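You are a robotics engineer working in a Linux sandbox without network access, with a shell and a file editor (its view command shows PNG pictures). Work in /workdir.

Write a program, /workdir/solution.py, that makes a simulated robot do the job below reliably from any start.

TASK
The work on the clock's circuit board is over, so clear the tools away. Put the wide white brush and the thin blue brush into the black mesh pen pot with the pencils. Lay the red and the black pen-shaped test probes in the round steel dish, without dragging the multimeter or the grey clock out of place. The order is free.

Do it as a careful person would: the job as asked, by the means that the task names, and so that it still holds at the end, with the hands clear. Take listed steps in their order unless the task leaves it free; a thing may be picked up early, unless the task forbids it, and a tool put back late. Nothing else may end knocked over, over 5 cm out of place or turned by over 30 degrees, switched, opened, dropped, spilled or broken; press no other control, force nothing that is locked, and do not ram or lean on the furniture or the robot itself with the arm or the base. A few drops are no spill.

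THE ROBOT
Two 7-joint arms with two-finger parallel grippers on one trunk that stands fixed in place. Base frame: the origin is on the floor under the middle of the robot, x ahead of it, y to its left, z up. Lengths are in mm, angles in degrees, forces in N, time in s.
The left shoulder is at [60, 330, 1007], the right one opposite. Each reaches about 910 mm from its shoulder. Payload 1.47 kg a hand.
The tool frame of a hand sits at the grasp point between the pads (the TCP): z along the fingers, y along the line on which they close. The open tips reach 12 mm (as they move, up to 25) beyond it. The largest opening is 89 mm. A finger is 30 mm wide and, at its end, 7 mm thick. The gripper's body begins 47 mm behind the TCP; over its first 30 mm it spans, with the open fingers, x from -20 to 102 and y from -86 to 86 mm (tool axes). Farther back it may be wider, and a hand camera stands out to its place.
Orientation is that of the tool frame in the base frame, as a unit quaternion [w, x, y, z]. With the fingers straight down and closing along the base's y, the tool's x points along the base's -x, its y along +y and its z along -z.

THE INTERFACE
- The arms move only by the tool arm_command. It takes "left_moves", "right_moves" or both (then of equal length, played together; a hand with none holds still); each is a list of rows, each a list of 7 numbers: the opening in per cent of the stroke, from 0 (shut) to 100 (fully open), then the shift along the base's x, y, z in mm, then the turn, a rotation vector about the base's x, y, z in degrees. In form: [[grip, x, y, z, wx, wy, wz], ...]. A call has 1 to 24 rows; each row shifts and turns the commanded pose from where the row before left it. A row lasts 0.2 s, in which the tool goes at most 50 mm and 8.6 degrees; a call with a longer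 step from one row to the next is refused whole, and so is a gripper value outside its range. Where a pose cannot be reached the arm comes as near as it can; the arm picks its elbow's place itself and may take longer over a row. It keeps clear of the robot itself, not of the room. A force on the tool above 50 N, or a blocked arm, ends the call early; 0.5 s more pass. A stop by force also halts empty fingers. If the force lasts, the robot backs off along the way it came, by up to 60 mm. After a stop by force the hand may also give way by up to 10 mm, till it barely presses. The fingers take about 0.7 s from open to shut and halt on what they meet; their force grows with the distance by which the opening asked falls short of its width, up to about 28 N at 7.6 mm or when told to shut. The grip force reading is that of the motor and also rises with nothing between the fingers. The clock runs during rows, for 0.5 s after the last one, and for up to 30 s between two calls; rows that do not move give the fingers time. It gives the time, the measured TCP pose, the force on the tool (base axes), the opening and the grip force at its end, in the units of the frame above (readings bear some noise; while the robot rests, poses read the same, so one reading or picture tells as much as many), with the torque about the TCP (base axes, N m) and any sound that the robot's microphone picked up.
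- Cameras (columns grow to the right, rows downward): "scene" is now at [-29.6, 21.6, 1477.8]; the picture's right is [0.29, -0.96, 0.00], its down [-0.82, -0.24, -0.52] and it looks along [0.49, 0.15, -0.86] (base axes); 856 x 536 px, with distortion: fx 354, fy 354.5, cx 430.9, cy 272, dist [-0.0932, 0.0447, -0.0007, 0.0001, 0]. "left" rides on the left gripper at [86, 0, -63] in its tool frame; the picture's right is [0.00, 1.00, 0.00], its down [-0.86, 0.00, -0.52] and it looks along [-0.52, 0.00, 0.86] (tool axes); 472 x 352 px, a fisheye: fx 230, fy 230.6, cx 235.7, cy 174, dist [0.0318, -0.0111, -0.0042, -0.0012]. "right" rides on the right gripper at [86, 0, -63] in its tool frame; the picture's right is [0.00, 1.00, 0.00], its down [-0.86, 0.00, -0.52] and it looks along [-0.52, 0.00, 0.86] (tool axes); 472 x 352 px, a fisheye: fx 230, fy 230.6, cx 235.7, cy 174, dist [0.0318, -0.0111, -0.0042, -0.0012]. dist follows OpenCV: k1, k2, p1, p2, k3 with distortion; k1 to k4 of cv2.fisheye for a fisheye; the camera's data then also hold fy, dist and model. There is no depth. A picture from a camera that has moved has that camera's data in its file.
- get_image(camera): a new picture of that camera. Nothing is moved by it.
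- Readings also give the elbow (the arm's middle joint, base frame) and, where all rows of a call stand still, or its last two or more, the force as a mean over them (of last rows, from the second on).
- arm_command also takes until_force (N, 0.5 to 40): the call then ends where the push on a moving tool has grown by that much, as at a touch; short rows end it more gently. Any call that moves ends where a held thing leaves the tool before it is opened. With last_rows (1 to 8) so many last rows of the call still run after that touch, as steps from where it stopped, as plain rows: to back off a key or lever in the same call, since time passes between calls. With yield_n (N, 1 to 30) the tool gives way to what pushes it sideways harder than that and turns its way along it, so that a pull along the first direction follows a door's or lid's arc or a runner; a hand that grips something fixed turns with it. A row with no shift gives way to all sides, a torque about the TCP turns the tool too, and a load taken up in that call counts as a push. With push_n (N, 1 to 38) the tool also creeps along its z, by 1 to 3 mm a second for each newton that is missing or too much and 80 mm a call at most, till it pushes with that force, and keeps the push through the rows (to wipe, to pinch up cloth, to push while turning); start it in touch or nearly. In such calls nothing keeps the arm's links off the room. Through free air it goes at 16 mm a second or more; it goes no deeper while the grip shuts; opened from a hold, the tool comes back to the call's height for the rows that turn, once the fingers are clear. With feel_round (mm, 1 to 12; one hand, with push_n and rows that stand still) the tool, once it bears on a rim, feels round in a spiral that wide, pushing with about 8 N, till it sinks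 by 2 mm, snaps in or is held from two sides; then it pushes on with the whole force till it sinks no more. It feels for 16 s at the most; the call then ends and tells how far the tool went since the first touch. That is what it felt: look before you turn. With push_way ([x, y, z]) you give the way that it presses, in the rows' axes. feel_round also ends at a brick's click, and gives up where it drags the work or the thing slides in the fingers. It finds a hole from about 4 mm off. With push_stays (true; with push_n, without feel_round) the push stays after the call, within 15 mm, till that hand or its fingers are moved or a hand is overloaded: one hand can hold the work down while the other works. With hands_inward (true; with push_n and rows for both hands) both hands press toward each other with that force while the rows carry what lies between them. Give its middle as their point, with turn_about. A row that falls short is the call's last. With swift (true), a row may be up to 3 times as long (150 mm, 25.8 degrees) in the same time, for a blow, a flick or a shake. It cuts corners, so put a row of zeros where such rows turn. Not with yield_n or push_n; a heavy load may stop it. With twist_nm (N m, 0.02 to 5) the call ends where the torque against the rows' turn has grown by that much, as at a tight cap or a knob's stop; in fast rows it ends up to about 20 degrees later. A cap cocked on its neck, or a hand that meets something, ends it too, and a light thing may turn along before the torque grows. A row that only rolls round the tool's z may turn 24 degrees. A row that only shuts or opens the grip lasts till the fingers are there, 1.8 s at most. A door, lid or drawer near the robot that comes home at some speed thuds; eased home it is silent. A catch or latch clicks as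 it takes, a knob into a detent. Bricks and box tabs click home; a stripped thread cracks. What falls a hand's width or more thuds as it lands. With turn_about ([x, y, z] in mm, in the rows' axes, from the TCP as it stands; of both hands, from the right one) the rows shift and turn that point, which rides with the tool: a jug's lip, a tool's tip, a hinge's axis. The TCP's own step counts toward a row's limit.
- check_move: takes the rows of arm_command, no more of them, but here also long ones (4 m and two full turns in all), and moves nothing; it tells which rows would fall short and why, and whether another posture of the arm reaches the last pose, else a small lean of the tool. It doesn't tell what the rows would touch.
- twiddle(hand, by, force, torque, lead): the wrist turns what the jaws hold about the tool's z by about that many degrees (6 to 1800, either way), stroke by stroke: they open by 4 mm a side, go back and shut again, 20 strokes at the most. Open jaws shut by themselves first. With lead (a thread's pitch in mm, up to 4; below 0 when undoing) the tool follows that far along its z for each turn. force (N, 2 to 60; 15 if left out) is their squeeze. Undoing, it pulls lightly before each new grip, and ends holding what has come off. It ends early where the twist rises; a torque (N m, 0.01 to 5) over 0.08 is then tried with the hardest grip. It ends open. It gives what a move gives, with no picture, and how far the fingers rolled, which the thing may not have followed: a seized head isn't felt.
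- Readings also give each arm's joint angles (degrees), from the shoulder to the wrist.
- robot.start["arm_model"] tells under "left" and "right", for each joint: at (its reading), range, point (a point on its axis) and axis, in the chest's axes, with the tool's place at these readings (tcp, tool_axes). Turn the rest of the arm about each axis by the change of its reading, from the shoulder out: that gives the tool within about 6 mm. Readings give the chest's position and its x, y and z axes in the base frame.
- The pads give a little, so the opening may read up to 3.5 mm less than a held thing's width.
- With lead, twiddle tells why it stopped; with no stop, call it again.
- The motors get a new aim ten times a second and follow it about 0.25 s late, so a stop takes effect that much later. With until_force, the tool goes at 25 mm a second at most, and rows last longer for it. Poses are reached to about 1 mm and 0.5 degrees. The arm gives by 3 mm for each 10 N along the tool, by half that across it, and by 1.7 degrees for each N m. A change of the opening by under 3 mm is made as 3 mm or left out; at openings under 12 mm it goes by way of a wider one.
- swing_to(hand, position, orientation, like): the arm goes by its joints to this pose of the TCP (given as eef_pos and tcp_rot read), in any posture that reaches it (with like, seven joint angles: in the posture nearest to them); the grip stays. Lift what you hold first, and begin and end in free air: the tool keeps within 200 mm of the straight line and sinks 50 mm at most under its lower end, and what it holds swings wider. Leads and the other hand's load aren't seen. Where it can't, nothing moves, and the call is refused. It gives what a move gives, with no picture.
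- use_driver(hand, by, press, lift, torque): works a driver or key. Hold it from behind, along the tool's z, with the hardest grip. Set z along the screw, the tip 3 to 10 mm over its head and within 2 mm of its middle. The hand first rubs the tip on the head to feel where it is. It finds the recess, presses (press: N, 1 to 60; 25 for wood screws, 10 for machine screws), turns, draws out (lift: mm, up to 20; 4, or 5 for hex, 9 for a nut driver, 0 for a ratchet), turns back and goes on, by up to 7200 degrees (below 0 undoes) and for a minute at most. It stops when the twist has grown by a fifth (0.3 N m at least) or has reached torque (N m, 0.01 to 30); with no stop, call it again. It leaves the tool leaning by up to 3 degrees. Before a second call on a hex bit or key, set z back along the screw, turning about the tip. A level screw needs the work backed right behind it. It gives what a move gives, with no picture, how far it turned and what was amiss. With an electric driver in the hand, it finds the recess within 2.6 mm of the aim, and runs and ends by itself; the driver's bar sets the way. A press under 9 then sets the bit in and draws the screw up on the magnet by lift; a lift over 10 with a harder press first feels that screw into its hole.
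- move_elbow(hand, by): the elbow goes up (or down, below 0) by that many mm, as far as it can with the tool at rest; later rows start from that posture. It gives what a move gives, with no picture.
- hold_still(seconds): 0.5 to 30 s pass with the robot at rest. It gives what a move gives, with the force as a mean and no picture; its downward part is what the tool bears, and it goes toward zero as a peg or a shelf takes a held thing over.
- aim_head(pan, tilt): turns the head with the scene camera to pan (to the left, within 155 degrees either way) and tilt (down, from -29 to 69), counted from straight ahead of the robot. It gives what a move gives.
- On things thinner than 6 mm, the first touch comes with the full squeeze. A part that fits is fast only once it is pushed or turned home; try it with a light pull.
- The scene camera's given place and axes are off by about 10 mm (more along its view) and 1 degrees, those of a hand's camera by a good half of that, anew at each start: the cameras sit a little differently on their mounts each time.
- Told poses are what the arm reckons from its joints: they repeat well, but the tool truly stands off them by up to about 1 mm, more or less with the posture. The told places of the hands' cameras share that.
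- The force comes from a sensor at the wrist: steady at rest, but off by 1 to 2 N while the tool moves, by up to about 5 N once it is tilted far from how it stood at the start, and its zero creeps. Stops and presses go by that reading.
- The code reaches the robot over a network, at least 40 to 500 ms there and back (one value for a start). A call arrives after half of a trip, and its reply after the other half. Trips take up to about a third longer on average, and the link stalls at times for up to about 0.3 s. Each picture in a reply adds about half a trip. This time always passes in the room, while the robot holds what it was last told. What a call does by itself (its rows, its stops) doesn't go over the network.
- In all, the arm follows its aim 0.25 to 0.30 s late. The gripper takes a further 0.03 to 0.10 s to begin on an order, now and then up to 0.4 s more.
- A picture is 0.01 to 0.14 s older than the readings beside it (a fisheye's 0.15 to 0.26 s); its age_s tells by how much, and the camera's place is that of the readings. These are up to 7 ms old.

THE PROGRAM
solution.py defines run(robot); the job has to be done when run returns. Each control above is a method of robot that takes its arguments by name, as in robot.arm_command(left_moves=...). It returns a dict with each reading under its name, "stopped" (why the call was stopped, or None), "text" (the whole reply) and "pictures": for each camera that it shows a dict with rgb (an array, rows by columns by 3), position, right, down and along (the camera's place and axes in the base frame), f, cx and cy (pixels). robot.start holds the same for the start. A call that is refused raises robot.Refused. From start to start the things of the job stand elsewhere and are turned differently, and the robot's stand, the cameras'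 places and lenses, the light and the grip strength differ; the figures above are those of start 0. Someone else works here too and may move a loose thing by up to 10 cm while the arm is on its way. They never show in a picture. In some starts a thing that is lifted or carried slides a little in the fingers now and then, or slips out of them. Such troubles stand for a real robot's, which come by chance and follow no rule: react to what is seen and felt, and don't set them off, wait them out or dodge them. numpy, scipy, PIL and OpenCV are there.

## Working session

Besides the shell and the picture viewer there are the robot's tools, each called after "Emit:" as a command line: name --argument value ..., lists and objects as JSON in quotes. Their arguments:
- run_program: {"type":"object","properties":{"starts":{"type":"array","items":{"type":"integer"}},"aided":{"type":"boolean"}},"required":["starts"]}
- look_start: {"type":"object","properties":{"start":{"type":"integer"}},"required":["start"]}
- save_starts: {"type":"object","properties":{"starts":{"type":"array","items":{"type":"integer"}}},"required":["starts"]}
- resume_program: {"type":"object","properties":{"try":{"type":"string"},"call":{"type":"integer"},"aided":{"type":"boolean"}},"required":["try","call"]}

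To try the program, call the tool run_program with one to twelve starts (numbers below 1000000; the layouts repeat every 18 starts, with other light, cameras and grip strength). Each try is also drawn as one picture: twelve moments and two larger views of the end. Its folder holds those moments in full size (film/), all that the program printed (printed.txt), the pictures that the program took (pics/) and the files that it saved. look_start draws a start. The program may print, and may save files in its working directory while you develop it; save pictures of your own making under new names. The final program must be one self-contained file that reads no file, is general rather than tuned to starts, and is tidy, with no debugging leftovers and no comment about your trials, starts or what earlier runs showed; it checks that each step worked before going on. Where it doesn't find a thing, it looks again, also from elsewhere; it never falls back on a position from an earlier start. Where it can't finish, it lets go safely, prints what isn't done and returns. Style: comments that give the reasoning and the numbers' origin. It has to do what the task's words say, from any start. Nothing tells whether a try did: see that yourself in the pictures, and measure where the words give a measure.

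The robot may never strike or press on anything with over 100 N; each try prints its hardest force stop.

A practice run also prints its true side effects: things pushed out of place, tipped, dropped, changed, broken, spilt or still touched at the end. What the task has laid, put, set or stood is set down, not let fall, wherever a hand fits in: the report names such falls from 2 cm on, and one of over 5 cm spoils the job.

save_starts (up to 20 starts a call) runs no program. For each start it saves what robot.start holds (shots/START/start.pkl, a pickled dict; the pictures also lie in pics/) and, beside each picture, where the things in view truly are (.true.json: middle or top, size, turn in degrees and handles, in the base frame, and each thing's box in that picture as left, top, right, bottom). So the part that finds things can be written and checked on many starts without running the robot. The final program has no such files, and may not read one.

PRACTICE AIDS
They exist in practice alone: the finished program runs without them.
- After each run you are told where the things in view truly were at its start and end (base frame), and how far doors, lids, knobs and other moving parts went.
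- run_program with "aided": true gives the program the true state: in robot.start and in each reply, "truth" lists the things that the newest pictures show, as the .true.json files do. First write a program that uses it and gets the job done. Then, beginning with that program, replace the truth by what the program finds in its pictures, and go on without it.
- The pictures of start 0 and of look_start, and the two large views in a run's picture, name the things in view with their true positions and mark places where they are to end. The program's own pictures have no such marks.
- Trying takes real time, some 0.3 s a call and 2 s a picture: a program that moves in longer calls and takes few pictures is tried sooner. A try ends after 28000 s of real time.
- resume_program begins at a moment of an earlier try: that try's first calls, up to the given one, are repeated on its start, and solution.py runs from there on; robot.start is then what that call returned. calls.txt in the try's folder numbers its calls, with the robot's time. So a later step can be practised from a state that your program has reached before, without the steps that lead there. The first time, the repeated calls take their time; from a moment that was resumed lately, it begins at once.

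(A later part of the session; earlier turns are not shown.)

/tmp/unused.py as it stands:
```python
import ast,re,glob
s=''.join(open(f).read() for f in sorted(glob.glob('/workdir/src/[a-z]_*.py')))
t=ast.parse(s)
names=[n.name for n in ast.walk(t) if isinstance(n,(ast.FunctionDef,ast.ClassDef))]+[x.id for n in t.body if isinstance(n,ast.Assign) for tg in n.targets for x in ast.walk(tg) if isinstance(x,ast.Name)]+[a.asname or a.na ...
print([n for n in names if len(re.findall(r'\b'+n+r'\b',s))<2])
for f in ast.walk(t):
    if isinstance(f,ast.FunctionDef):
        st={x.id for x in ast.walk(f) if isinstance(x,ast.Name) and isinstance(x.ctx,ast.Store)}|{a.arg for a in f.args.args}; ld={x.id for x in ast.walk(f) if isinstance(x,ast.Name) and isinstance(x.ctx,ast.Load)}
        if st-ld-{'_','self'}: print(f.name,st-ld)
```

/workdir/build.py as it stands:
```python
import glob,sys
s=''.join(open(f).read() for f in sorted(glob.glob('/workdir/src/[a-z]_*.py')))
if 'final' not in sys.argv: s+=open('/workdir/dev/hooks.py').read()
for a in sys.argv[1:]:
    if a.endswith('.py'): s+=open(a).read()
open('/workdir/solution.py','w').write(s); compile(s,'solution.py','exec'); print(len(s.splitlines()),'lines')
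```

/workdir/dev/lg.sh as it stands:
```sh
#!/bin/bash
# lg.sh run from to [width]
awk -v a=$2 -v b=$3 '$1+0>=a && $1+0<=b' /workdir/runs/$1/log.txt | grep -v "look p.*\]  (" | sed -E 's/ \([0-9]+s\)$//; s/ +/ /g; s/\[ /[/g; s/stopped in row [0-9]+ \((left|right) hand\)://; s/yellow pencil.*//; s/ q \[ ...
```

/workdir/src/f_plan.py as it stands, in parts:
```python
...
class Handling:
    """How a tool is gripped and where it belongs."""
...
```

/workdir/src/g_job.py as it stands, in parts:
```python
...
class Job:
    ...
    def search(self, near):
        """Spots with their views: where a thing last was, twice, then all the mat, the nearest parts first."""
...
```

Emit:
resume_program --try "runs/034_start134" --call 218

```text
start 134: the program ran to its end; ended at 514 s after 57 calls; force stops 0; side effects: none; picture: runs/035_start134/film.png
truly, at the start (base frame, mm): flat brush middle [629.0, 106.0, 774.0], turned 171.0 degrees; pen pot middle [535.0, -195.0, 802.0], turned -12.0 degrees; fine brush middle [467.0, -143.0, 756.0], turned 89.0 degrees; test probe middle [607.0, 271.0, 759.0], turned -88.0 degrees; steel parts dish middle [580.0, 460.0, 774.0], turned -90.0 degrees; test probe middle [744.0, 452.0, 758.0], turned -179.0 degrees; multimeter middle [510.0, 299.0, 766.0], turned -50.0 degrees; alarm clock middle [655.0, 196.0, 772.0], turned -95.0 degrees; test lead plug middle [476.0, 259.0, 787.0], turned -50.0 degrees; test lead plug middle [486.0, 268.0, 787.0], turned -50.0 degrees; range dial middle [507.0, 296.0, 783.0], turned to 135.0 degrees (shut 0.0, open 270.0); short pencil middle [522.0, -197.0, 823.0], turned -12.0 degrees; short pencil middle [548.0, -193.0, 823.0], turned -12.0 degrees; test lead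 middle [516.0, 335.0, 749.0]; computer mouse middle [597.0, 11.0, 773.0], turned -91.0 degrees; menu mouse button middle [635.0, -6.0, 775.0], slid to -0.0 (shut 0.0, open 1.0)
truly, at the end (base frame, mm): flat brush middle [544.0, -208.0, 835.0], turned -6.0 degrees; pen pot middle [535.0, -195.0, 802.0], turned -12.0 degrees; fine brush middle [549.0, -202.0, 826.0], turned -4.0 degrees; test probe middle [587.0, 436.0, 782.0], turned 24.0 degrees; steel parts dish middle [580.0, 460.0, 774.0], turned -90.0 degrees; test probe middle [569.0, 477.0, 778.0], turned 46.0 degrees; multimeter middle [510.0, 299.0, 766.0], turned -50.0 degrees; alarm clock middle [655.0, 196.0, 772.0], turned -95.0 degrees; test lead middle [563.0, 377.0, 765.0]; ctrl key middle [721.0, 394.0, 782.0], slid to -0.0 (shut 0.0, open 4.0); sys key middle [720.0, 370.0, 782.0], slid to -0.0 (shut 0.0, open 4.0); shift key middle [740.0, 384.0, 782.0], slid to -0.0 (shut 0.0, open 4.0); phone middle [573.0, 599.0, 758.0], turned -70.0 degrees; alt key middle [719.0, 347.0, 782.0], slid to -0.0 (shut 0.0, open 4.0); caps key middle [759.0, 388.0, 782.0], slid to -0.0 (shut 0.0, open 4.0); z key middle [739.0, 353.0, 782.0], slid to -0.0 (shut 0.0, open 4.0)
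truly, parts that move: range dial turns from 0 (shut) to 270 (open) degrees: 135 at the start, 135 to 135 on the way, 135 at the end; menu mouse button slides from 0 (shut) to 1 (open) mm: -0 at the start, -0 to -0 on the way, -0 at the end; main mouse button slides from 0 (shut) to 1 (open) mm: -0 at the start, -0 to -0 on the way, -0 at the end; keypad enter key slides from 0 (shut) to 4 (open) mm: -0 at the start, -0 to -0 on the way, -0 at the end; keypad period key slides from 0 (shut) to 4 (open) mm: -0 at the start, -0 to -0 on the way, -0 at the end; keypad zero key slides from 0 (shut) to 4 (open) mm: -0 at the start, -0 to -0 on the way, -0 at the end; keypad plus key slides from 0 (shut) to 4 (open) mm: -0 at the start, -0 to -0 on the way, -0 at the end; keypad two key slides from 0 (shut) to 4 (open) mm: -0 at the start, -0 to -0 on the way, -0 at the end
469 blue brush [ 561.4 -211.8  828.1] [36 19 91] sc 0.23
469 white brush [ 541.3 -208.   831. ] [48 -4 88] sc 0.30
491 3 blue brush [ 568.8 -208.5  825.2] [ 5 18 98] sc 0.35
491 3 white brush [ 542.4 -207.   833.5] [47 -5 88] sc 0.31
514 3 red probe [559.6 421.8 791.1] [-88 -40  27] sc 0.72
514 3 black probe [563.2 469.5 778. ] [-68 -72  11] sc 0.56
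```

```bash
cd /workdir
python build.py && awk 'length>120' src/*.py; python /tmp/unused.py
```

```text
1838 lines
[]
```

Emit:
run_program --starts '[126,127,128,129,130,131,132,133,136,137,138,139]'

```text
start 126: the program ran to its end; ended at 589 s after 268 calls; force stops 0; side effects: none; picture: runs/036_start126/film.png
truly, at the start (base frame, mm): flat brush middle [629.0, 106.0, 774.0], turned 171.0 degrees; pen pot middle [534.0, -165.0, 802.0], turned -149.0 degrees; fine brush middle [641.0, -207.0, 756.0], turned 88.0 degrees; test probe middle [607.0, 271.0, 759.0], turned -88.0 degrees; steel parts dish middle [572.0, 444.0, 774.0], turned -84.0 degrees; test probe middle [739.0, 515.0, 759.0], turned 97.0 degrees; multimeter middle [490.0, 263.0, 766.0], turned -172.0 degrees; alarm clock middle [655.0, 196.0, 772.0], turned -95.0 degrees; short pencil middle [542.0, -155.0, 823.0], turned -149.0 degrees; short pencil middle [526.0, -175.0, 823.0], turned -149.0 degrees; test lead plug middle [477.0, 299.0, 787.0], turned -172.0 degrees; test lead plug middle [475.0, 313.0, 787.0], turned -172.0 degrees; range dial middle [490.0, 267.0, 783.0], turned to 135.0 degrees (shut 0.0, open 270.0); computer mouse middle [597.0, 11.0, 773.0], turned -91.0 degrees; menu mouse button middle [635.0, -6.0, 775.0], slid to -0.0 (shut 0.0, open 1.0); test lead middle [531.0, 313.0, 740.0]
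truly, at the end (base frame, mm): flat brush middle [530.0, -193.0, 846.0], turned -84.0 degrees; pen pot middle [534.0, -165.0, 802.0], turned -149.0 degrees; fine brush middle [528.0, -134.0, 841.0], turned 102.0 degrees; test probe middle [579.0, 431.0, 776.0], turned 14.0 degrees; steel parts dish middle [572.0, 444.0, 774.0], turned -84.0 degrees; test probe middle [563.0, 458.0, 781.0], turned 15.0 degrees; multimeter middle [490.0, 263.0, 766.0], turned -172.0 degrees; alarm clock middle [655.0, 196.0, 772.0], turned -95.0 degrees; test lead plug middle [475.0, 313.0, 787.0], turned -172.0 degrees; test lead plug middle [477.0, 299.0, 787.0], turned -172.0 degrees; range dial middle [490.0, 267.0, 783.0], turned to 135.0 degrees (shut 0.0, open 270.0); short pencil middle [525.0, -174.0, 822.0], turned -148.0 degrees; short pencil middle [542.0, -155.0, 822.0], turned -149.0 degrees; test lead middle [489.0, 312.0, 745.0]; test lead middle [451.0, 356.0, 667.0]; travel adaptor middle [499.0, 686.0, 798.0], turned -90.0 degrees
truly, parts that move: range dial turns from 0 (shut) to 270 (open) degrees: 135 at the start, 135 to 135 on the way, 135 at the end; menu mouse button slides from 0 (shut) to 1 (open) mm: -0 at the start, -0 to -0 on the way, -0 at the end; main mouse button slides from 0 (shut) to 1 (open) mm: -0 at the start, -0 to -0 on the way, -0 at the end; keypad enter key slides from 0 (shut) to 4 (open) mm: -0 at the start, -0 to -0 on the way, -0 at the end; keypad period key slides from 0 (shut) to 4 (open) mm: -0 at the start, -0 to -0 on the way, -0 at the end; keypad three key slides from 0 (shut) to 4 (open) mm: -0 at the start, -0 to -0 on the way, -0 at the end; scroll wheel turns from 0 (shut) to 360 (open) degrees: -0 at the start, -0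 to -0 on the way, -0 at the end; keypad plus key slides from 0 (shut) to 4 (open) mm: -0 at the start, -0 to -0 on the way, -0 at the end

start 127: the program ran to its end; ended at 504 s after 258 calls; force stops 0; side effects: none; picture: runs/036_start127/film.png
truly, at the start (base frame, mm): flat brush middle [629.0, 106.0, 774.0], turned 171.0 degrees; pen pot middle [550.0, -164.0, 802.0], turned 103.0 degrees; fine brush middle [589.0, -87.0, 756.0], turned 0.0 degrees; test probe middle [607.0, 271.0, 759.0], turned -88.0 degrees; steel parts dish middle [580.0, 460.0, 774.0], turned -90.0 degrees; test probe middle [656.0, 350.0, 759.0], turned -90.0 degrees; multimeter middle [500.0, 233.0, 766.0], turned -16.0 degrees; alarm clock middle [655.0, 196.0, 772.0], turned -95.0 degrees; short pencil middle [543.0, -153.0, 823.0], turned 103.0 degrees; short pencil middle [557.0, -175.0, 823.0], turned 103.0 degrees; computer mouse middle [597.0, 11.0, 773.0], turned -91.0 degrees; menu mouse button middle [635.0, -6.0, 775.0], slid to -0.0 (shut 0.0, open 1.0); main mouse button middle [636.0, 26.0, 775.0], slid to -0.0 (shut 0.0, open 1.0); test lead plug middle [494.0, 181.0, 787.0], turned -16.0 degrees; test lead plug middle [498.0, 194.0, 787.0], turned -16.0 degrees; range dial middle [499.0, 229.0, 783.0], turned to 135.0 degrees (shut 0.0, open 270.0)
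truly, at the end (base frame, mm): flat brush middle [533.0, -179.0, 836.0], turned 170.0 degrees; pen pot middle [550.0, -164.0, 802.0], turned 103.0 degrees; fine brush middle [535.0, -168.0, 826.0], turned 176.0 degrees; test probe middle [588.0, 448.0, 776.0], turned 26.0 degrees; steel parts dish middle [580.0, 460.0, 774.0], turned -90.0 degrees; test probe middle [581.0, 474.0, 774.0], turned 21.0 degrees; multimeter middle [500.0, 233.0, 766.0], turned -16.0 degrees; alarm clock middle [655.0, 196.0, 772.0], turned -95.0 degrees; short pencil middle [540.0, -152.0, 824.0], turned 107.0 degrees; range dial middle [499.0, 229.0, 783.0], turned to 135.0 degrees (shut 0.0, open 270.0); short pencil middle [565.0, -171.0, 823.0], turned 102.0 degrees; test lead plug middle [498.0, 194.0, 787.0], turned -16.0 degrees; test lead plug middle [494.0, 181.0, 787.0], turned -16.0 degrees; test lead middle [487.0, 239.0, 740.0]; travel adaptor middle [499.0, 686.0, 798.0], turned -90.0 degrees; phone charger middle [547.0, 689.0, 818.0], turned -90.0 degrees
truly, parts that move: menu mouse button slides from 0 (shut) to 1 (open) mm: -0 at the start, -0 to -0 on the way, -0 at the end; main mouse button slides from 0 (shut) to 1 (open) mm: -0 at the start, -0 to -0 on the way, -0 at the end; range dial turns from 0 (shut) to 270 (open) degrees: 135 at the start, 135 to 135 on the way, 135 at the end; keypad enter key slides from 0 (shut) to 4 (open) mm: -0 at the start, -0 to -0 on the way, -0 at the end; keypad period key slides from 0 (shut) to 4 (open) mm: -0 at the start, -0 to -0 on the way, -0 at the end; keypad three key slides from 0 (shut) to 4 (open) mm: -0 at the start, -0 to -0 on the way, -0 at the end; scroll wheel turns from 0 (shut) to 360 (open) degrees: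 -0 at the start, -0 to -0 on the way, -0 at the end; keypad plus key slides from 0 (shut) to 4 (open) mm: -0 at the start, -0 to -0 on the way, -0 at the end

start 128: the program ran to its end; ended at 560 s after 311 calls; force stops 0; side effects: none; picture: runs/036_start128/film.png
truly, at the start (base frame, mm): flat brush middle [579.0, 106.0, 774.0], turned 171.0 degrees; pen pot middle [521.0, -211.0, 802.0], turned -20.0 degrees; fine brush middle [629.0, -206.0, 756.0], turned -99.0 degrees; test probe middle [557.0, 271.0, 759.0], turned -88.0 degrees; steel parts dish middle [530.0, 460.0, 774.0], turned -90.0 degrees; test probe middle [673.0, 510.0, 759.0], turned -69.0 degrees; multimeter middle [443.0, 220.0, 766.0], turned 7.0 degrees; alarm clock middle [605.0, 196.0, 772.0], turned -95.0 degrees; range dial middle [444.0, 216.0, 783.0], turned to 135.0 degrees (shut 0.0, open 270.0); test lead plug middle [456.0, 183.0, 787.0], turned 7.0 degrees; test lead plug middle [457.0, 169.0, 787.0], turned 7.0 degrees; test lead middle [514.0, 299.0, 760.0]; ribbon cable middle [567.0, 196.0, 777.0], its own corners [[564.0, 204.0, 762.0], [564.0, 187.0, 762.0], [577.0, 187.0, 788.0], [578.0, 204.0, 788.0]], 53% lying open; short pencil middle [508.0, -211.0, 823.0], turned -20.0 degrees; clock circuit board middle [549.0, 189.0, 757.0], turned -90.0 degrees; short pencil middle [534.0, -211.0, 823.0], turned -20.0 degrees
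truly, at the end (base frame, mm): flat brush middle [500.0, -230.0, 846.0], turned -113.0 degrees; pen pot middle [521.0, -211.0, 802.0], turned -20.0 degrees; fine brush middle [537.0, -184.0, 841.0], turned 53.0 degrees; test probe middle [533.0, 447.0, 780.0], turned 15.0 degrees; steel parts dish middle [530.0, 460.0, 774.0], turned -90.0 degrees; test probe middle [513.0, 469.0, 783.0], turned 16.0 degrees; multimeter middle [443.0, 220.0, 766.0], turned 7.0 degrees; alarm clock middle [605.0, 196.0, 772.0], turned -95.0 degrees; short pencil middle [508.0, -210.0, 822.0], turned -19.0 degrees; short pencil middle [534.0, -211.0, 823.0], turned -20.0 degrees; test lead middle [491.0, 345.0, 772.0]; range dial middle [443.0, 216.0, 783.0], turned to 135.0 degrees (shut 0.0, open 270.0); test lead plug middle [456.0, 183.0, 787.0], turned 7.0 degrees; test lead plug middle [457.0, 169.0, 787.0], turned 7.0 degrees; plastic jug middle [634.0, -413.0, 818.0], turned -10.0 degrees; computer power button middle [705.0, -553.0, 1121.0], slid to -0.0 (shut 0.0, open 2.0)
truly, parts that move: range dial turns from 0 (shut) to 270 (open) degrees: 135 at the start, 135 to 135 on the way, 135 at the end; menu mouse button slides from 0 (shut) to 1 (open) mm: -0 at the start, -0 to -0 on the way, -0 at the end; keypad enter key slides from 0 (shut) to 4 (open) mm: -0 at the start, -0 to -0 on the way, -0 at the end; main mouse button slides from 0 (shut) to 1 (open) mm: -0 at the start, -0 to -0 on the way, -0 at the end; keypad period key slides from 0 (shut) to 4 (open) mm: -0 at the start, -0 to -0 on the way, -0 at the end; keypad three key slides from 0 (shut) to 4 (open) mm: -0 at the start, -0 to -0 on the way, -0 at the end; scroll wheel turns from 0 (shut) to 360 (open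) degrees: -0 at the start, -0 to -0 on the way, -0 at the end; keypad plus key slides from 0 (shut) to 4 (open) mm: -0 at the start, -0 to -0 on the way, -0 at the end
302 Setback: the blue brush slipped out of the fingers.
353 Setback: the blue brush slipped out of the fingers.

start 129: the program ran to its end; ended at 515 s after 256 calls; force stops 0; side effects: none; picture: runs/036_start129/film.png
truly, at the start (base frame, mm): flat brush middle [679.0, 106.0, 774.0], turned 171.0 degrees; pen pot middle [639.0, -107.0, 802.0], turned -155.0 degrees; fine brush middle [552.0, -109.0, 756.0], turned -90.0 degrees; test probe middle [657.0, 271.0, 759.0], turned -88.0 degrees; steel parts dish middle [630.0, 460.0, 774.0], turned -90.0 degrees; test probe middle [705.0, 350.0, 759.0], turned -90.0 degrees; multimeter middle [566.0, 317.0, 766.0], turned -105.0 degrees; alarm clock middle [705.0, 196.0, 772.0], turned -95.0 degrees; short pencil middle [630.0, -116.0, 823.0], turned -155.0 degrees; short pencil middle [648.0, -98.0, 823.0], turned -155.0 degrees; travel adaptor middle [549.0, 686.0, 798.0], turned -90.0 degrees
truly, at the end (base frame, mm): flat brush middle [630.0, -121.0, 835.0], turned -172.0 degrees; pen pot middle [642.0, -109.0, 802.0], turned -153.0 degrees; fine brush middle [644.0, -77.0, 841.0], turned 75.0 degrees; test probe middle [636.0, 448.0, 777.0], turned 13.0 degrees; steel parts dish middle [630.0, 460.0, 774.0], turned -90.0 degrees; test probe middle [630.0, 474.0, 775.0], turned 17.0 degrees; multimeter middle [565.0, 318.0, 766.0], turned -103.0 degrees; alarm clock middle [705.0, 196.0, 772.0], turned -95.0 degrees; test lead plug middle [512.0, 322.0, 787.0], turned -103.0 degrees; test lead plug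 middle [526.0, 319.0, 787.0], turned -103.0 degrees; range dial middle [561.0, 319.0, 783.0], turned to 135.0 degrees (shut 0.0, open 270.0); test lead middle [541.0, 390.0, 732.0]; short pencil middle [631.0, -115.0, 822.0], turned -137.0 degrees; travel adaptor middle [549.0, 686.0, 798.0], turned -90.0 degrees; test lead middle [505.0, 389.0, 653.0]; short pencil middle [650.0, -99.0, 822.0], turned -164.0 degrees
truly, parts that move: menu mouse button slides from 0 (shut) to 1 (open) mm: -0 at the start, -0 to -0 on the way, -0 at the end; main mouse button slides from 0 (shut) to 1 (open) mm: -0 at the start, -0 to -0 on the way, -0 at the end; keypad enter key slides from 0 (shut) to 4 (open) mm: -0 at the start, -0 to -0 on the way, -0 at the end; keypad period key slides from 0 (shut) to 4 (open) mm: -0 at the start, -0 to -0 on the way, -0 at the end; keypad zero key slides from 0 (shut) to 4 (open) mm: -0 at the start, -0 to -0 on the way, -0 at the end; keypad three key slides from 0 (shut) to 4 (open) mm: -0 at the start, -0 to -0 on the way, -0 at the end; scroll wheel turns from 0 (shut) to 360 (open) degrees: -0 at the start, -0 to -0 on the way, -0 at the end; range dial turns from 0 (shut) to 270 (open) degrees: 135 at the start, 135 to 135 on the way, 135 at the end

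start 130: the program ran to its end; ended at 556 s after 266 calls; force stops 0; side effects: none; picture: runs/036_start130/film.png
truly, at the start (base frame, mm): flat brush middle [679.0, 156.0, 774.0], turned 171.0 degrees; pen pot middle [582.0, -135.0, 802.0], turned 93.0 degrees; fine brush middle [639.0, -37.0, 756.0], turned 0.0 degrees; test probe middle [657.0, 321.0, 759.0], turned -88.0 degrees; steel parts dish middle [630.0, 510.0, 774.0], turned -90.0 degrees; test probe middle [706.0, 400.0, 759.0], turned -90.0 degrees; multimeter middle [569.0, 346.0, 766.0], turned 180.0 degrees; alarm clock middle [705.0, 246.0, 772.0], turned -95.0 degrees; short pencil middle [577.0, -123.0, 823.0], turned 93.0 degrees; short pencil middle [587.0, -147.0, 823.0], turned 93.0 degrees; test lead plug middle [561.0, 384.0, 787.0], turned 180.0 degrees; test lead plug middle [561.0, 398.0, 787.0], turned 180.0 degrees; range dial middle [569.0, 350.0, 783.0], turned to 135.0 degrees (shut 0.0, open 270.0)
truly, at the end (base frame, mm): flat brush middle [574.0, -156.0, 841.0], turned -91.0 degrees; pen pot middle [583.0, -135.0, 802.0], turned 93.0 degrees; fine brush middle [563.0, -139.0, 830.0], turned -149.0 degrees; test probe middle [632.0, 498.0, 786.0], turned 16.0 degrees; steel parts dish middle [630.0, 510.0, 774.0], turned -90.0 degrees; test probe middle [627.0, 525.0, 776.0], turned 21.0 degrees; multimeter middle [569.0, 346.0, 766.0], turned 180.0 degrees; alarm clock middle [705.0, 246.0, 772.0], turned -95.0 degrees; test lead plug middle [561.0, 398.0, 787.0], turned 180.0 degrees; test lead plug middle [561.0, 384.0, 787.0], turned 180.0 degrees; range dial middle [569.0, 350.0, 783.0], turned to 135.0 degrees (shut 0.0, open 270.0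); short pencil middle [591.0, -145.0, 822.0], turned 88.0 degrees; short pencil middle [582.0, -122.0, 822.0], turned 94.0 degrees; test lead middle [522.0, 428.0, 706.0]; test lead middle [642.0, 494.0, 779.0]; ribbon cable middle [667.0, 246.0, 777.0], its own corners [[664.0, 254.0, 762.0], [664.0, 237.0, 762.0], [677.0, 237.0, 788.0], [678.0, 254.0, 788.0]], 53% lying open
truly, parts that move: range dial turns from 0 (shut) to 270 (open) degrees: 135 at the start, 135 to 135 on the way, 135 at the end; menu mouse button slides from 0 (shut) to 1 (open) mm: -0 at the start, -0 to -0 on the way, -0 at the end; main mouse button slides from 0 (shut) to 1 (open) mm: -0 at the start, -0 to -0 on the way, -0 at the end; keypad enter key slides from 0 (shut) to 4 (open) mm: -0 at the start, -0 to -0 on the way, -0 at the end; keypad period key slides from 0 (shut) to 4 (open) mm: -0 at the start, -0 to -0 on the way, -0 at the end; keypad three key slides from 0 (shut) to 4 (open) mm: -0 at the start, -0 to -0 on the way, -0 at the end; scroll wheel turns from 0 (shut) to 360 (open) degrees: -0 at the start, -0 to -0 on the way, -0 at the end; keypad plus key slides from 0 (shut) to 4 (open) mm: -0 at the start, -0 to -0 on the way, -0 at the end

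start 131: the program ran to its end; ended at 665 s after 284 calls; force stops 0; side effects: none; picture: runs/036_start131/film.png
truly, at the start (base frame, mm): flat brush middle [629.0, 156.0, 774.0], turned 171.0 degrees; pen pot middle [530.0, -116.0, 802.0], turned -169.0 degrees; fine brush middle [624.0, -205.0, 756.0], turned -8.0 degrees; test probe middle [583.0, 361.0, 760.0], turned 97.0 degrees; steel parts dish middle [580.0, 510.0, 774.0], turned -90.0 degrees; test probe middle [755.0, 530.0, 758.0], turned -174.0 degrees; multimeter middle [510.0, 316.0, 766.0], turned -1.0 degrees; alarm clock middle [655.0, 246.0, 772.0], turned -95.0 degrees; short pencil middle [519.0, -123.0, 823.0], turned -169.0 degrees; short pencil middle [541.0, -110.0, 823.0], turned -169.0 degrees; computer mouse middle [597.0, 61.0, 773.0], turned -91.0 degrees; menu mouse button middle [635.0, 44.0, 775.0], slid to -0.0 (shut 0.0, open 1.0); main mouse button middle [636.0, 76.0, 775.0], slid to -0.0 (shut 0.0, open 1.0); keypad enter key middle [718.0, 37.0, 782.0], slid to -0.0 (shut 0.0, open 4.0); keypad period key middle [709.0, 56.0, 782.0], slid to -0.0 (shut 0.0, open 4.0); keypad three key middle [728.0, 56.0, 782.0], slid to -0.0 (shut 0.0, open 4.0)
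truly, at the end (base frame, mm): flat brush middle [543.0, -108.0, 835.0], turned -4.0 degrees; pen pot middle [530.0, -116.0, 802.0], turned -169.0 degrees; fine brush middle [547.0, -121.0, 827.0], turned 19.0 degrees; test probe middle [583.0, 485.0, 780.0], turned 5.0 degrees; steel parts dish middle [580.0, 510.0, 774.0], turned -90.0 degrees; test probe middle [586.0, 523.0, 776.0], turned -4.0 degrees; multimeter middle [510.0, 316.0, 766.0], turned -1.0 degrees; alarm clock middle [655.0, 246.0, 772.0], turned -95.0 degrees; range dial middle [510.0, 312.0, 783.0], turned to 135.0 degrees (shut 0.0, open 270.0); test lead plug middle [518.0, 278.0, 787.0], turned -1.0 degrees; test lead plug middle [517.0, 264.0, 787.0], turned -1.0 degrees; test lead middle [562.0, 414.0, 766.0]; short pencil middle [519.0, -122.0, 822.0], turned -170.0 degrees; short pencil middle [542.0, -112.0, 822.0], turned -168.0 degrees; ribbon cable middle [617.0, 246.0, 777.0], its own corners [[614.0, 254.0, 762.0], [614.0, 237.0, 762.0], [627.0, 237.0, 788.0], [628.0, 254.0, 788.0]], 53% lying open; computer power button middle [755.0, -503.0, 1121.0], slid to -0.0 (shut 0.0, open 2.0)
truly, parts that move: menu mouse button slides from 0 (shut) to 1 (open) mm: -0 at the start, -0 to -0 on the way, -0 at the end; main mouse button slides from 0 (shut) to 1 (open) mm: -0 at the start, -0 to -0 on the way, -0 at the end; keypad enter key slides from 0 (shut) to 4 (open) mm: -0 at the start, -0 to -0 on the way, -0 at the end; keypad period key slides from 0 (shut) to 4 (open) mm: -0 at the start, -0 to -0 on the way, -0 at the end; keypad three key slides from 0 (shut) to 4 (open) mm: -0 at the start, -0 to -0 on the way, -0 at the end; scroll wheel turns from 0 (shut) to 360 (open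) degrees: -0 at the start, -0 to -0 on the way, -0 at the end; keypad plus key slides from 0 (shut) to 4 (open) mm: -0 at the start, -0 to -0 on the way, -0 at the end; keypad minus key slides from 0 (shut) to 4 (open) mm: -0 at the start, -0 to -0 on the way, -0 at the end
256 Setback: something is in the way to the red probe.

start 132: the program ran to its end; ended at 530 s after 254 calls; force stops 0; side effects: none; picture: runs/036_start132/film.png
truly, at the start (base frame, mm): flat brush middle [679.0, 156.0, 774.0], turned 171.0 degrees; pen pot middle [668.0, -188.0, 802.0], turned -170.0 degrees; fine brush middle [631.0, -25.0, 756.0], turned -6.0 degrees; test probe middle [657.0, 321.0, 759.0], turned -88.0 degrees; steel parts dish middle [630.0, 510.0, 774.0], turned -90.0 degrees; test probe middle [707.0, 400.0, 758.0], turned -90.0 degrees; multimeter middle [568.0, 313.0, 766.0], turned -12.0 degrees; alarm clock middle [705.0, 246.0, 772.0], turned -95.0 degrees; short pencil middle [657.0, -194.0, 823.0], turned -170.0 degrees; short pencil middle [679.0, -182.0, 823.0], turned -170.0 degrees; computer mouse middle [647.0, 61.0, 773.0], turned -91.0 degrees; menu mouse button middle [685.0, 44.0, 775.0], slid to -0.0 (shut 0.0, open 1.0); main mouse button middle [686.0, 76.0, 775.0], slid to -0.0 (shut 0.0, open 1.0); test lead plug middle [565.0, 260.0, 787.0], turned -12.0 degrees; test lead plug middle [568.0, 274.0, 787.0], turned -12.0 degrees; range dial middle [567.0, 309.0, 783.0], turned to 135.0 degrees (shut 0.0, open 270.0)
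truly, at the end (base frame, mm): flat brush middle [654.0, -200.0, 835.0], turned 179.0 degrees; pen pot middle [668.0, -188.0, 802.0], turned -170.0 degrees; fine brush middle [679.0, -158.0, 840.0], turned 58.0 degrees; test probe middle [637.0, 502.0, 776.0], turned 23.0 degrees; steel parts dish middle [630.0, 510.0, 774.0], turned -90.0 degrees; test probe middle [630.0, 524.0, 777.0], turned 15.0 degrees; multimeter middle [568.0, 313.0, 766.0], turned -12.0 degrees; alarm clock middle [705.0, 246.0, 772.0], turned -95.0 degrees; range dial middle [567.0, 309.0, 783.0], turned to 135.0 degrees (shut 0.0, open 270.0); test lead middle [560.0, 441.0, 760.0]; test lead plug middle [568.0, 274.0, 787.0], turned -12.0 degrees; test lead plug middle [565.0, 260.0, 787.0], turned -12.0 degrees; short pencil middle [657.0, -190.0, 821.0], turned -149.0 degrees; short pencil middle [679.0, -180.0, 822.0], turned 179.0 degrees; test lead middle [504.0, 369.0, 658.0]; ribbon cable middle [667.0, 246.0, 777.0], its own corners [[664.0, 254.0, 762.0], [664.0, 237.0, 762.0], [677.0, 237.0, 788.0], [678.0, 254.0, 788.0]], 53% lying open
truly, parts that move: menu mouse button slides from 0 (shut) to 1 (open) mm: -0 at the start, -0 to -0 on the way, -0 at the end; main mouse button slides from 0 (shut) to 1 (open) mm: -0 at the start, -0 to -0 on the way, -0 at the end; range dial turns from 0 (shut) to 270 (open) degrees: 135 at the start, 135 to 135 on the way, 135 at the end; keypad enter key slides from 0 (shut) to 4 (open) mm: -0 at the start, -0 to -0 on the way, -0 at the end; keypad period key slides from 0 (shut) to 4 (open) mm: -0 at the start, -0 to -0 on the way, -0 at the end; keypad three key slides from 0 (shut) to 4 (open) mm: -0 at the start, -0 to -0 on the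 way, -0 at the end; scroll wheel turns from 0 (shut) to 360 (open) degrees: -0 at the start, -0 to -0 on the way, -0 at the end; keypad plus key slides from 0 (shut) to 4 (open) mm: -0 at the start, -0 to -0 on the way, -0 at the end

start 133: the program ran to its end; ended at 469 s after 258 calls; force stops 0; side effects: none; picture: runs/036_start133/film.png
truly, at the start (base frame, mm): flat brush middle [579.0, 107.0, 774.0], turned 171.0 degrees; pen pot middle [456.0, -245.0, 802.0], turned 48.0 degrees; fine brush middle [621.0, -137.0, 756.0], turned -77.0 degrees; test probe middle [557.0, 271.0, 759.0], turned -88.0 degrees; steel parts dish middle [530.0, 460.0, 774.0], turned -90.0 degrees; test probe middle [606.0, 350.0, 759.0], turned -89.0 degrees; multimeter middle [471.0, 302.0, 766.0], turned -18.0 degrees; alarm clock middle [605.0, 196.0, 772.0], turned -95.0 degrees; test lead plug middle [463.0, 250.0, 787.0], turned -18.0 degrees; test lead plug middle [467.0, 263.0, 787.0], turned -18.0 degrees; range dial middle [470.0, 298.0, 783.0], turned to 135.0 degrees (shut 0.0, open 270.0); ribbon cable middle [567.0, 196.0, 777.0], its own corners [[564.0, 204.0, 762.0], [564.0, 187.0, 762.0], [577.0, 188.0, 788.0], [578.0, 205.0, 788.0]], 53% lying open; test lead middle [452.0, 267.0, 722.0]; clock circuit board middle [549.0, 190.0, 757.0], turned -90.0 degrees; short pencil middle [461.0, -233.0, 823.0], turned 48.0 degrees; short pencil middle [451.0, -257.0, 823.0], turned 48.0 degrees
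truly, at the end (base frame, mm): flat brush middle [439.0, -228.0, 846.0], turned 164.0 degrees; pen pot middle [456.0, -245.0, 802.0], turned 48.0 degrees; fine brush middle [460.0, -229.0, 827.0], turned 45.0 degrees; test probe middle [534.0, 446.0, 779.0], turned 15.0 degrees; steel parts dish middle [530.0, 460.0, 774.0], turned -90.0 degrees; test probe middle [529.0, 472.0, 776.0], turned 20.0 degrees; multimeter middle [471.0, 302.0, 766.0], turned -18.0 degrees; alarm clock middle [605.0, 196.0, 772.0], turned -95.0 degrees; short pencil middle [451.0, -257.0, 823.0], turned 46.0 degrees; short pencil middle [463.0, -235.0, 822.0], turned 51.0 degrees; range dial middle [470.0, 298.0, 783.0], turned to 135.0 degrees (shut 0.0, open 270.0); test lead plug middle [467.0, 263.0, 787.0], turned -18.0 degrees; test lead plug middle [462.0, 250.0, 787.0], turned -18.0 degrees; test lead middle [431.0, 270.0, 731.0]; plastic jug middle [634.0, -413.0, 818.0], turned -10.0 degrees; computer power button middle [705.0, -553.0, 1121.0], slid to -0.0 (shut 0.0, open 2.0)
truly, parts that move: range dial turns from 0 (shut) to 270 (open) degrees: 135 at the start, 135 to 135 on the way, 135 at the end; menu mouse button slides from 0 (shut) to 1 (open) mm: -0 at the start, -0 to -0 on the way, -0 at the end; keypad enter key slides from 0 (shut) to 4 (open) mm: -0 at the start, -0 to -0 on the way, -0 at the end; main mouse button slides from 0 (shut) to 1 (open) mm: -0 at the start, -0 to -0 on the way, -0 at the end; keypad period key slides from 0 (shut) to 4 (open) mm: -0 at the start, -0 to -0 on the way, -0 at the end; keypad three key slides from 0 (shut) to 4 (open) mm: -0 at the start, -0 to -0 on the way, -0 at the end; scroll wheel turns from 0 (shut) to 360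 (open) degrees: -0 at the start, -0 to -0 on the way, -0 at the end; keypad plus key slides from 0 (shut) to 4 (open) mm: -0 at the start, -0 to -0 on the way, -0 at the end

start 136: the program ran to its end; ended at 634 s after 293 calls; force stops 0; side effects: none; picture: runs/036_start136/film.png
truly, at the start (base frame, mm): flat brush middle [629.0, 156.0, 774.0], turned 171.0 degrees; pen pot middle [582.0, -79.0, 802.0], turned -132.0 degrees; fine brush middle [490.0, -42.0, 756.0], turned -91.0 degrees; test probe middle [607.0, 321.0, 759.0], turned -88.0 degrees; steel parts dish middle [580.0, 510.0, 774.0], turned -90.0 degrees; test probe middle [730.0, 588.0, 759.0], turned 103.0 degrees; multimeter middle [513.0, 358.0, 769.0], turned 89.0 degrees; alarm clock middle [655.0, 246.0, 772.0], turned -95.0 degrees; short pencil middle [587.0, -67.0, 823.0], turned -132.0 degrees; short pencil middle [577.0, -91.0, 823.0], turned -132.0 degrees; computer mouse middle [597.0, 61.0, 773.0], turned -91.0 degrees; range dial middle [517.0, 359.0, 786.0], turned to 135.0 degrees (shut 0.0, open 270.0); menu mouse button middle [635.0, 44.0, 775.0], slid to -0.0 (shut 0.0, open 1.0); test lead plug middle [551.0, 367.0, 791.0], turned 89.0 degrees; main mouse button middle [636.0, 76.0, 775.0], slid to -0.0 (shut 0.0, open 1.0); test lead plug middle [565.0, 367.0, 791.0], turned 89.0 degrees
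truly, at the end (base frame, mm): flat brush middle [576.0, -93.0, 835.0], turned -152.0 degrees; pen pot middle [582.0, -79.0, 802.0], turned -132.0 degrees; fine brush middle [574.0, -48.0, 840.0], turned 94.0 degrees; test probe middle [586.0, 486.0, 780.0], turned 15.0 degrees; steel parts dish middle [580.0, 510.0, 774.0], turned -90.0 degrees; test probe middle [565.0, 516.0, 782.0], turned 15.0 degrees; multimeter middle [514.0, 359.0, 769.0], turned 89.0 degrees; alarm clock middle [655.0, 246.0, 772.0], turned -96.0 degrees; range dial middle [518.0, 360.0, 786.0], turned to 135.0 degrees (shut 0.0, open 270.0); test lead plug middle [552.0, 368.0, 791.0], turned 89.0 degrees; test lead plug middle [566.0, 367.0, 791.0], turned 89.0 degrees; test lead middle [500.0, 359.0, 757.0]; test lead middle [461.0, 379.0, 675.0]; ribbon cable middle [617.0, 246.0, 777.0], its own corners [[614.0, 254.0, 762.0], [614.0, 237.0, 762.0], [627.0, 238.0, 788.0], [629.0, 255.0, 788.0]], 52% lying open; short pencil middle [575.0, -88.0, 822.0], turned -106.0 degrees; plastic jug middle [684.0, -363.0, 818.0], turned -10.0 degrees
truly, parts that move: range dial turns from 0 (shut) to 270 (open) degrees: 135 at the start, 135 to 135 on the way, 135 at the end; menu mouse button slides from 0 (shut) to 1 (open) mm: -0 at the start, -0 to -0 on the way, -0 at the end; main mouse button slides from 0 (shut) to 1 (open) mm: -0 at the start, -0 to -0 on the way, -0 at the end; keypad enter key slides from 0 (shut) to 4 (open) mm: -0 at the start, -0 to -0 on the way, -0 at the end; keypad period key slides from 0 (shut) to 4 (open) mm: -0 at the start, -0 to -0 on the way, -0 at the end; keypad plus key slides from 0 (shut) to 4 (open) mm: -0 at the start, -0 to -0 on the way, -0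 at the end; scroll wheel turns from 0 (shut) to 360 (open) degrees: -0 at the start, -0 to -0 on the way, -0 at the end; keypad three key slides from 0 (shut) to 4 (open) mm: -0 at the start, -0 to -0 on the way, -0 at the end

start 137: the program ran to its end; ended at 473 s after 256 calls; force stops 0; side effects: none; picture: runs/036_start137/film.png
truly, at the start (base frame, mm): flat brush middle [679.0, 106.0, 774.0], turned 171.0 degrees; pen pot middle [656.0, -258.0, 802.0], turned 115.0 degrees; fine brush middle [559.0, -131.0, 756.0], turned -20.0 degrees; test probe middle [657.0, 271.0, 759.0], turned -88.0 degrees; steel parts dish middle [630.0, 460.0, 774.0], turned -90.0 degrees; test probe middle [703.0, 350.0, 758.0], turned -90.0 degrees; multimeter middle [540.0, 284.0, 768.0], turned 158.0 degrees; alarm clock middle [705.0, 196.0, 772.0], turned -95.0 degrees; computer mouse middle [647.0, 11.0, 773.0], turned -91.0 degrees; short pencil middle [647.0, -249.0, 823.0], turned 115.0 degrees; range dial middle [542.0, 289.0, 785.0], turned to 135.0 degrees (shut 0.0, open 270.0); menu mouse button middle [685.0, -6.0, 775.0], slid to -0.0 (shut 0.0, open 1.0); short pencil middle [665.0, -267.0, 823.0], turned 115.0 degrees; test lead plug middle [546.0, 323.0, 788.0], turned 158.0 degrees
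truly, at the end (base frame, mm): flat brush middle [657.0, -238.0, 835.0], turned 131.0 degrees; pen pot middle [656.0, -258.0, 802.0], turned 115.0 degrees; fine brush middle [655.0, -276.0, 827.0], turned -54.0 degrees; test probe middle [636.0, 447.0, 778.0], turned 15.0 degrees; steel parts dish middle [630.0, 460.0, 774.0], turned -90.0 degrees; test probe middle [631.0, 474.0, 779.0], turned 15.0 degrees; multimeter middle [544.0, 292.0, 768.0], turned 158.0 degrees; alarm clock middle [705.0, 196.0, 772.0], turned -95.0 degrees; test lead plug middle [550.0, 331.0, 788.0], turned 158.0 degrees; test lead plug middle [555.0, 344.0, 788.0], turned 158.0 degrees; range dial middle [545.0, 297.0, 785.0], turned to 135.0 degrees (shut 0.0, open 270.0); test lead middle [584.0, 454.0, 782.0]; short pencil middle [647.0, -249.0, 822.0], turned 93.0 degrees; short pencil middle [664.0, -267.0, 822.0], turned 121.0 degrees; test lead middle [512.0, 326.0, 689.0]; travel adaptor middle [549.0, 686.0, 798.0], turned -90.0 degrees
truly, parts that move: range dial turns from 0 (shut) to 270 (open) degrees: 135 at the start, 135 to 135 on the way, 135 at the end; menu mouse button slides from 0 (shut) to 1 (open) mm: -0 at the start, -0 to -0 on the way, -0 at the end; main mouse button slides from 0 (shut) to 1 (open) mm: -0 at the start, -0 to -0 on the way, -0 at the end; keypad enter key slides from 0 (shut) to 4 (open) mm: -0 at the start, -0 to -0 on the way, -0 at the end; keypad period key slides from 0 (shut) to 4 (open) mm: -0 at the start, -0 to -0 on the way, -0 at the end; keypad zero key slides from 0 (shut) to 4 (open) mm: -0 at the start, -0 to -0 on the way, -0 at the end; keypad three key slides from 0 (shut) to 4 (open) mm: -0 at the start, -0 to -0 on the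 way, -0 at the end; scroll wheel turns from 0 (shut) to 360 (open) degrees: -0 at the start, -0 to -0 on the way, -0 at the end

start 138: the program ran to its end; ended at 572 s after 292 calls; force stops 0; side effects: none; picture: runs/036_start138/film.png
truly, at the start (base frame, mm): flat brush middle [629.0, 106.0, 774.0], turned 171.0 degrees; pen pot middle [529.0, -192.0, 802.0], turned 15.0 degrees; fine brush middle [574.0, -112.0, 756.0], turned 180.0 degrees; test probe middle [607.0, 271.0, 759.0], turned -88.0 degrees; steel parts dish middle [580.0, 460.0, 774.0], turned -90.0 degrees; test probe middle [767.0, 501.0, 759.0], turned 53.0 degrees; multimeter middle [512.0, 270.0, 766.0], turned -20.0 degrees; alarm clock middle [655.0, 196.0, 772.0], turned -95.0 degrees; short pencil middle [540.0, -185.0, 823.0], turned 15.0 degrees; short pencil middle [518.0, -199.0, 823.0], turned 15.0 degrees; computer mouse middle [597.0, 11.0, 773.0], turned -91.0 degrees; menu mouse button middle [635.0, -6.0, 775.0], slid to -0.0 (shut 0.0, open 1.0); main mouse button middle [636.0, 26.0, 775.0], slid to -0.0 (shut 0.0, open 1.0); test lead plug middle [503.0, 218.0, 787.0], turned -20.0 degrees; test lead plug middle [507.0, 231.0, 787.0], turned -20.0 degrees; range dial middle [511.0, 266.0, 783.0], turned to 135.0 degrees (shut 0.0, open 270.0)
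truly, at the end (base frame, mm): flat brush middle [552.0, -206.0, 844.0], turned 9.0 degrees; pen pot middle [529.0, -192.0, 802.0], turned 15.0 degrees; fine brush middle [544.0, -198.0, 826.0], turned 5.0 degrees; test probe middle [586.0, 435.0, 780.0], turned 14.0 degrees; steel parts dish middle [580.0, 460.0, 774.0], turned -90.0 degrees; test probe middle [581.0, 474.0, 775.0], turned 17.0 degrees; multimeter middle [512.0, 270.0, 766.0], turned -20.0 degrees; alarm clock middle [655.0, 196.0, 772.0], turned -95.0 degrees; short pencil middle [518.0, -195.0, 822.0], turned -5.0 degrees; short pencil middle [539.0, -184.0, 822.0], turned 9.0 degrees; range dial middle [511.0, 266.0, 783.0], turned to 135.0 degrees (shut 0.0, open 270.0); test lead plug middle [507.0, 231.0, 787.0], turned -20.0 degrees; test lead plug middle [503.0, 218.0, 787.0], turned -20.0 degrees; test lead middle [474.0, 349.0, 726.0]; travel adaptor middle [499.0, 686.0, 798.0], turned -90.0 degrees; plastic jug middle [684.0, -413.0, 818.0], turned -10.0 degrees
truly, parts that move: menu mouse button slides from 0 (shut) to 1 (open) mm: -0 at the start, -0 to -0 on the way, -0 at the end; main mouse button slides from 0 (shut) to 1 (open) mm: -0 at the start, -0 to -0 on the way, -0 at the end; range dial turns from 0 (shut) to 270 (open) degrees: 135 at the start, 135 to 135 on the way, 135 at the end; keypad enter key slides from 0 (shut) to 4 (open) mm: -0 at the start, -0 to -0 on the way, -0 at the end; keypad period key slides from 0 (shut) to 4 (open) mm: -0 at the start, -0 to -0 on the way, -0 at the end; keypad three key slides from 0 (shut) to 4 (open) mm: -0 at the start, -0 to -0 on the way, -0 at the end; scroll wheel turns from 0 (shut) to 360 (open) degrees: -0 at the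 start, -0 to -0 on the way, -0 at the end; keypad plus key slides from 0 (shut) to 4 (open) mm: -0 at the start, -0 to -0 on the way, -0 at the end

start 139: the program ran to its end; ended at 473 s after 253 calls; force stops 0; side effects: none; picture: runs/036_start139/film.png
truly, at the start (base frame, mm): flat brush middle [679.0, 157.0, 774.0], turned 171.0 degrees; pen pot middle [675.0, -200.0, 802.0], turned -165.0 degrees; fine brush middle [718.0, -73.0, 756.0], turned 25.0 degrees; test probe middle [657.0, 321.0, 759.0], turned -88.0 degrees; steel parts dish middle [630.0, 510.0, 774.0], turned -90.0 degrees; test probe middle [706.0, 400.0, 759.0], turned -90.0 degrees; multimeter middle [540.0, 336.0, 766.0], turned -3.0 degrees; alarm clock middle [705.0, 246.0, 772.0], turned -95.0 degrees; test lead plug middle [546.0, 298.0, 787.0], turned -3.0 degrees; test lead plug middle [546.0, 284.0, 787.0], turned -3.0 degrees; range dial middle [540.0, 332.0, 783.0], turned to 135.0 degrees (shut 0.0, open 270.0); short pencil middle [664.0, -207.0, 823.0], turned -165.0 degrees
truly, at the end (base frame, mm): flat brush middle [663.0, -208.0, 835.0], turned 179.0 degrees; pen pot middle [676.0, -200.0, 802.0], turned -165.0 degrees; fine brush middle [688.0, -186.0, 828.0], turned 8.0 degrees; test probe middle [636.0, 497.0, 776.0], turned 15.0 degrees; steel parts dish middle [630.0, 510.0, 774.0], turned -90.0 degrees; test probe middle [629.0, 526.0, 776.0], turned 18.0 degrees; multimeter middle [540.0, 336.0, 766.0], turned -3.0 degrees; alarm clock middle [705.0, 246.0, 772.0], turned -95.0 degrees; range dial middle [540.0, 332.0, 783.0], turned to 135.0 degrees (shut 0.0, open 270.0); test lead plug middle [546.0, 298.0, 787.0],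 turned -3.0 degrees; test lead plug middle [546.0, 284.0, 787.0], turned -3.0 degrees; test lead middle [528.0, 316.0, 725.0]; short pencil middle [663.0, -204.0, 823.0], turned -159.0 degrees; short pencil middle [686.0, -193.0, 822.0], turned -175.0 degrees; ribbon cable middle [667.0, 246.0, 777.0], its own corners [[664.0, 254.0, 762.0], [664.0, 237.0, 762.0], [677.0, 238.0, 788.0], [678.0, 255.0, 788.0]], 53% lying open; test lead middle [504.0, 382.0, 650.0]
truly, parts that move: range dial turns from 0 (shut) to 270 (open) degrees: 135 at the start, 135 to 135 on the way, 135 at the end; menu mouse button slides from 0 (shut) to 1 (open) mm: -0 at the start, -0 to -0 on the way, -0 at the end; main mouse button slides from 0 (shut) to 1 (open) mm: -0 at the start, -0 to -0 on the way, -0 at the end; keypad enter key slides from 0 (shut) to 4 (open) mm: -0 at the start, -0 to -0 on the way, -0 at the end; keypad period key slides from 0 (shut) to 4 (open) mm: -0 at the start, -0 to -0 on the way, -0 at the end; keypad three key slides from 0 (shut) to 4 (open) mm: -0 at the start, -0 to -0 on the way, -0 at the end; scroll wheel turns from 0 (shut) to 360 (open) degrees: -0 at the start, -0 to -0 on the way, -0 at the end; keypad plus key slides from 0 (shut) to 4 (open) mm: -0 at the start, -0 to -0 on the way, -0 at the end
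```

```bash
cd /workdir && cp -r src dev/src_036; sh dev/lg.sh 036_start128 270 400 150 | grep -v find_home
```

```text
 278 find_stick blue brush [628.2 -206.5 755.2] [-16 -99 0] sc 0.80 home False
 278 choose_grip right pot grip 119 gap 19 s 55 [619.4 -260.9 778.2] z [1. 7. -100.] x [16. 98. 7.]
 287 jaws right [623.9 -184.1 966.6] gap 18.8 F [0.7, -0.1, 0.0] 
 289 seen blue brush [628.7 -208.9 755.2] [-16 -99 0] sc 0.92 apart 2.5
 290 follow right [619.9 -261. 863.2] gap 18.8 F [0.5, -0.2, -0.1] 
 293 feel to [620.1 -261.1 798.2] right [619.8 -260.8 798.4] gap 18.8 F [0.5, 0.2, 0.1] 
 294 seen blue brush [628.8 -209.3 755.2] [-16 -99 0] sc 0.82 apart 2.6
 295 follow right [620.8 -261.3 798.9] gap 18.8 F [0.6, -0.2, -0.1] 
 297 feel to [620.4 -261.1 784.2] right [620.2 -260.7 784.2] gap 18.8 F [0.5, -0.1, 0.1] 
 298 feel to [620.4 -261.1 772.2] right [620.4 -261.1 778.9] gap 18.8 F [0.6, 0.0, 0.4]  the force o
 300 jaws right [621.5 -260.9 778.8] gap 6.0 F [0.2, 0.1, 7.2] 
 302 follow SETBACK the blue brush slipped out of the fingers
 302 pick_up SETBACK the blue brush slipped out of the fingers
 302 PRINT Setback: the blue brush slipped out of the fingers.
 304 jaws right [619.9 -261.6 814.2] gap 12.8 F [-0.1, 0.0, -0.4] 
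 322 find_stick blue brush [630.7 -206.6 755.2] [-17 -99 0] sc 0.84 home False
 322 choose_grip right pot grip 104 gap 19 s 55 [621.2 -260.9 778.2] z [1. 7. -100.] x [17. 98. 7.]
 331 jaws right [605.4 -178.5 964.7] gap 18.8 F [0.4, 0.1, 0.0] 
 335 seen blue brush [631.6 -209.5 755.2] [-17 -99 0] sc 0.92 apart 3.0
 336 follow right [623. -261.6 863.5] gap 18.8 F [0.2, 0.2, 0.1] 
 340 feel to [622.7 -261.2 798.2] right [622.9 -261.9 797.3] gap 18.8 F [0.3, -0.1, 0.3] 
 340 seen blue brush [631.9 -208.4 755.2] [-17 -99 0] sc 0.81 apart 1.5
 342 follow right [622.8 -261. 797.6] gap 18.8 F [0.5, -0.1, 0.3] 
 343 feel to [622.7 -261.2 784.2] right [623.2 -260.8 784.2] gap 18.8 F [0.5, 0.1, 0.2] 
 344 feel to [622.7 -261.2 772.2] right [622.6 -261. 778.8] gap 18.8 F [0.4, 0.2, 0.7]  the force o
 351 jaws right [624.2 -260.5 779.1] gap 5.6 F [-1.4, 0.5, 8.6] 
 353 follow SETBACK the blue brush slipped out of the fingers
 353 pick_up SETBACK the blue brush slipped out of the fingers
 353 PRINT Setback: the blue brush slipped out of the fingers.
 354 jaws right [621.9 -260.9 818.5] gap 13.6 F [0.5, 0.3, 0.0] 
 372 find_stick blue brush [630.4 -207.5 755.2] [-17 -99 0] sc 0.82 home False
 372 choose_grip right pot grip 94 gap 19 s 48 [622.4 -255. 779.1] z [2. 14. -99.] x [16. 98. 14.]
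 381 jaws right [608.2 -178.3 964.2] gap 19.2 F [0.3, 0.6, 0.1] 
 385 seen blue brush [631.5 -208.3 755.2] [-16 -99 0] sc 0.90 apart 1.5
 386 follow right [623.1 -256. 863.9] gap 19.2 F [0.3, 0.2, -0.3] 
 390 feel to [623.7 -255.2 799.1] right [623.6 -254. 799.2] gap 19.2 F [0.5, 0.0, -0.4] 
 391 seen blue brush [631.6 -209.3 755.2] [-17 -99 0] sc 0.86 apart 1.6
 392 follow right [623.4 -255.1 799. ] gap 19.2 F [0.3, 0.1, 0.1] 
 393 feel to [623.8 -255.3 785.1] right [623.7 -255.7 785.2] gap 19.2 F [0.3, 0.3, 0.2] 
 394 feel to [623.8 -255.3 773.1] right [623.8 -255.7 779.7] gap 19.2 F [0.2, 0.4, 0.4]  the force o
 396 jaws right [625.1 -254.9 779.1] gap 5.2 F [-2.1, 0.9, 7.6] 
 398 follow right [623.4 -255.4 859.5] gap 5.2 F [0.3, 0.3, -0.3] 
 398 pick_up held [43.9 0. 30.2] [-99. 0. -14.]
```

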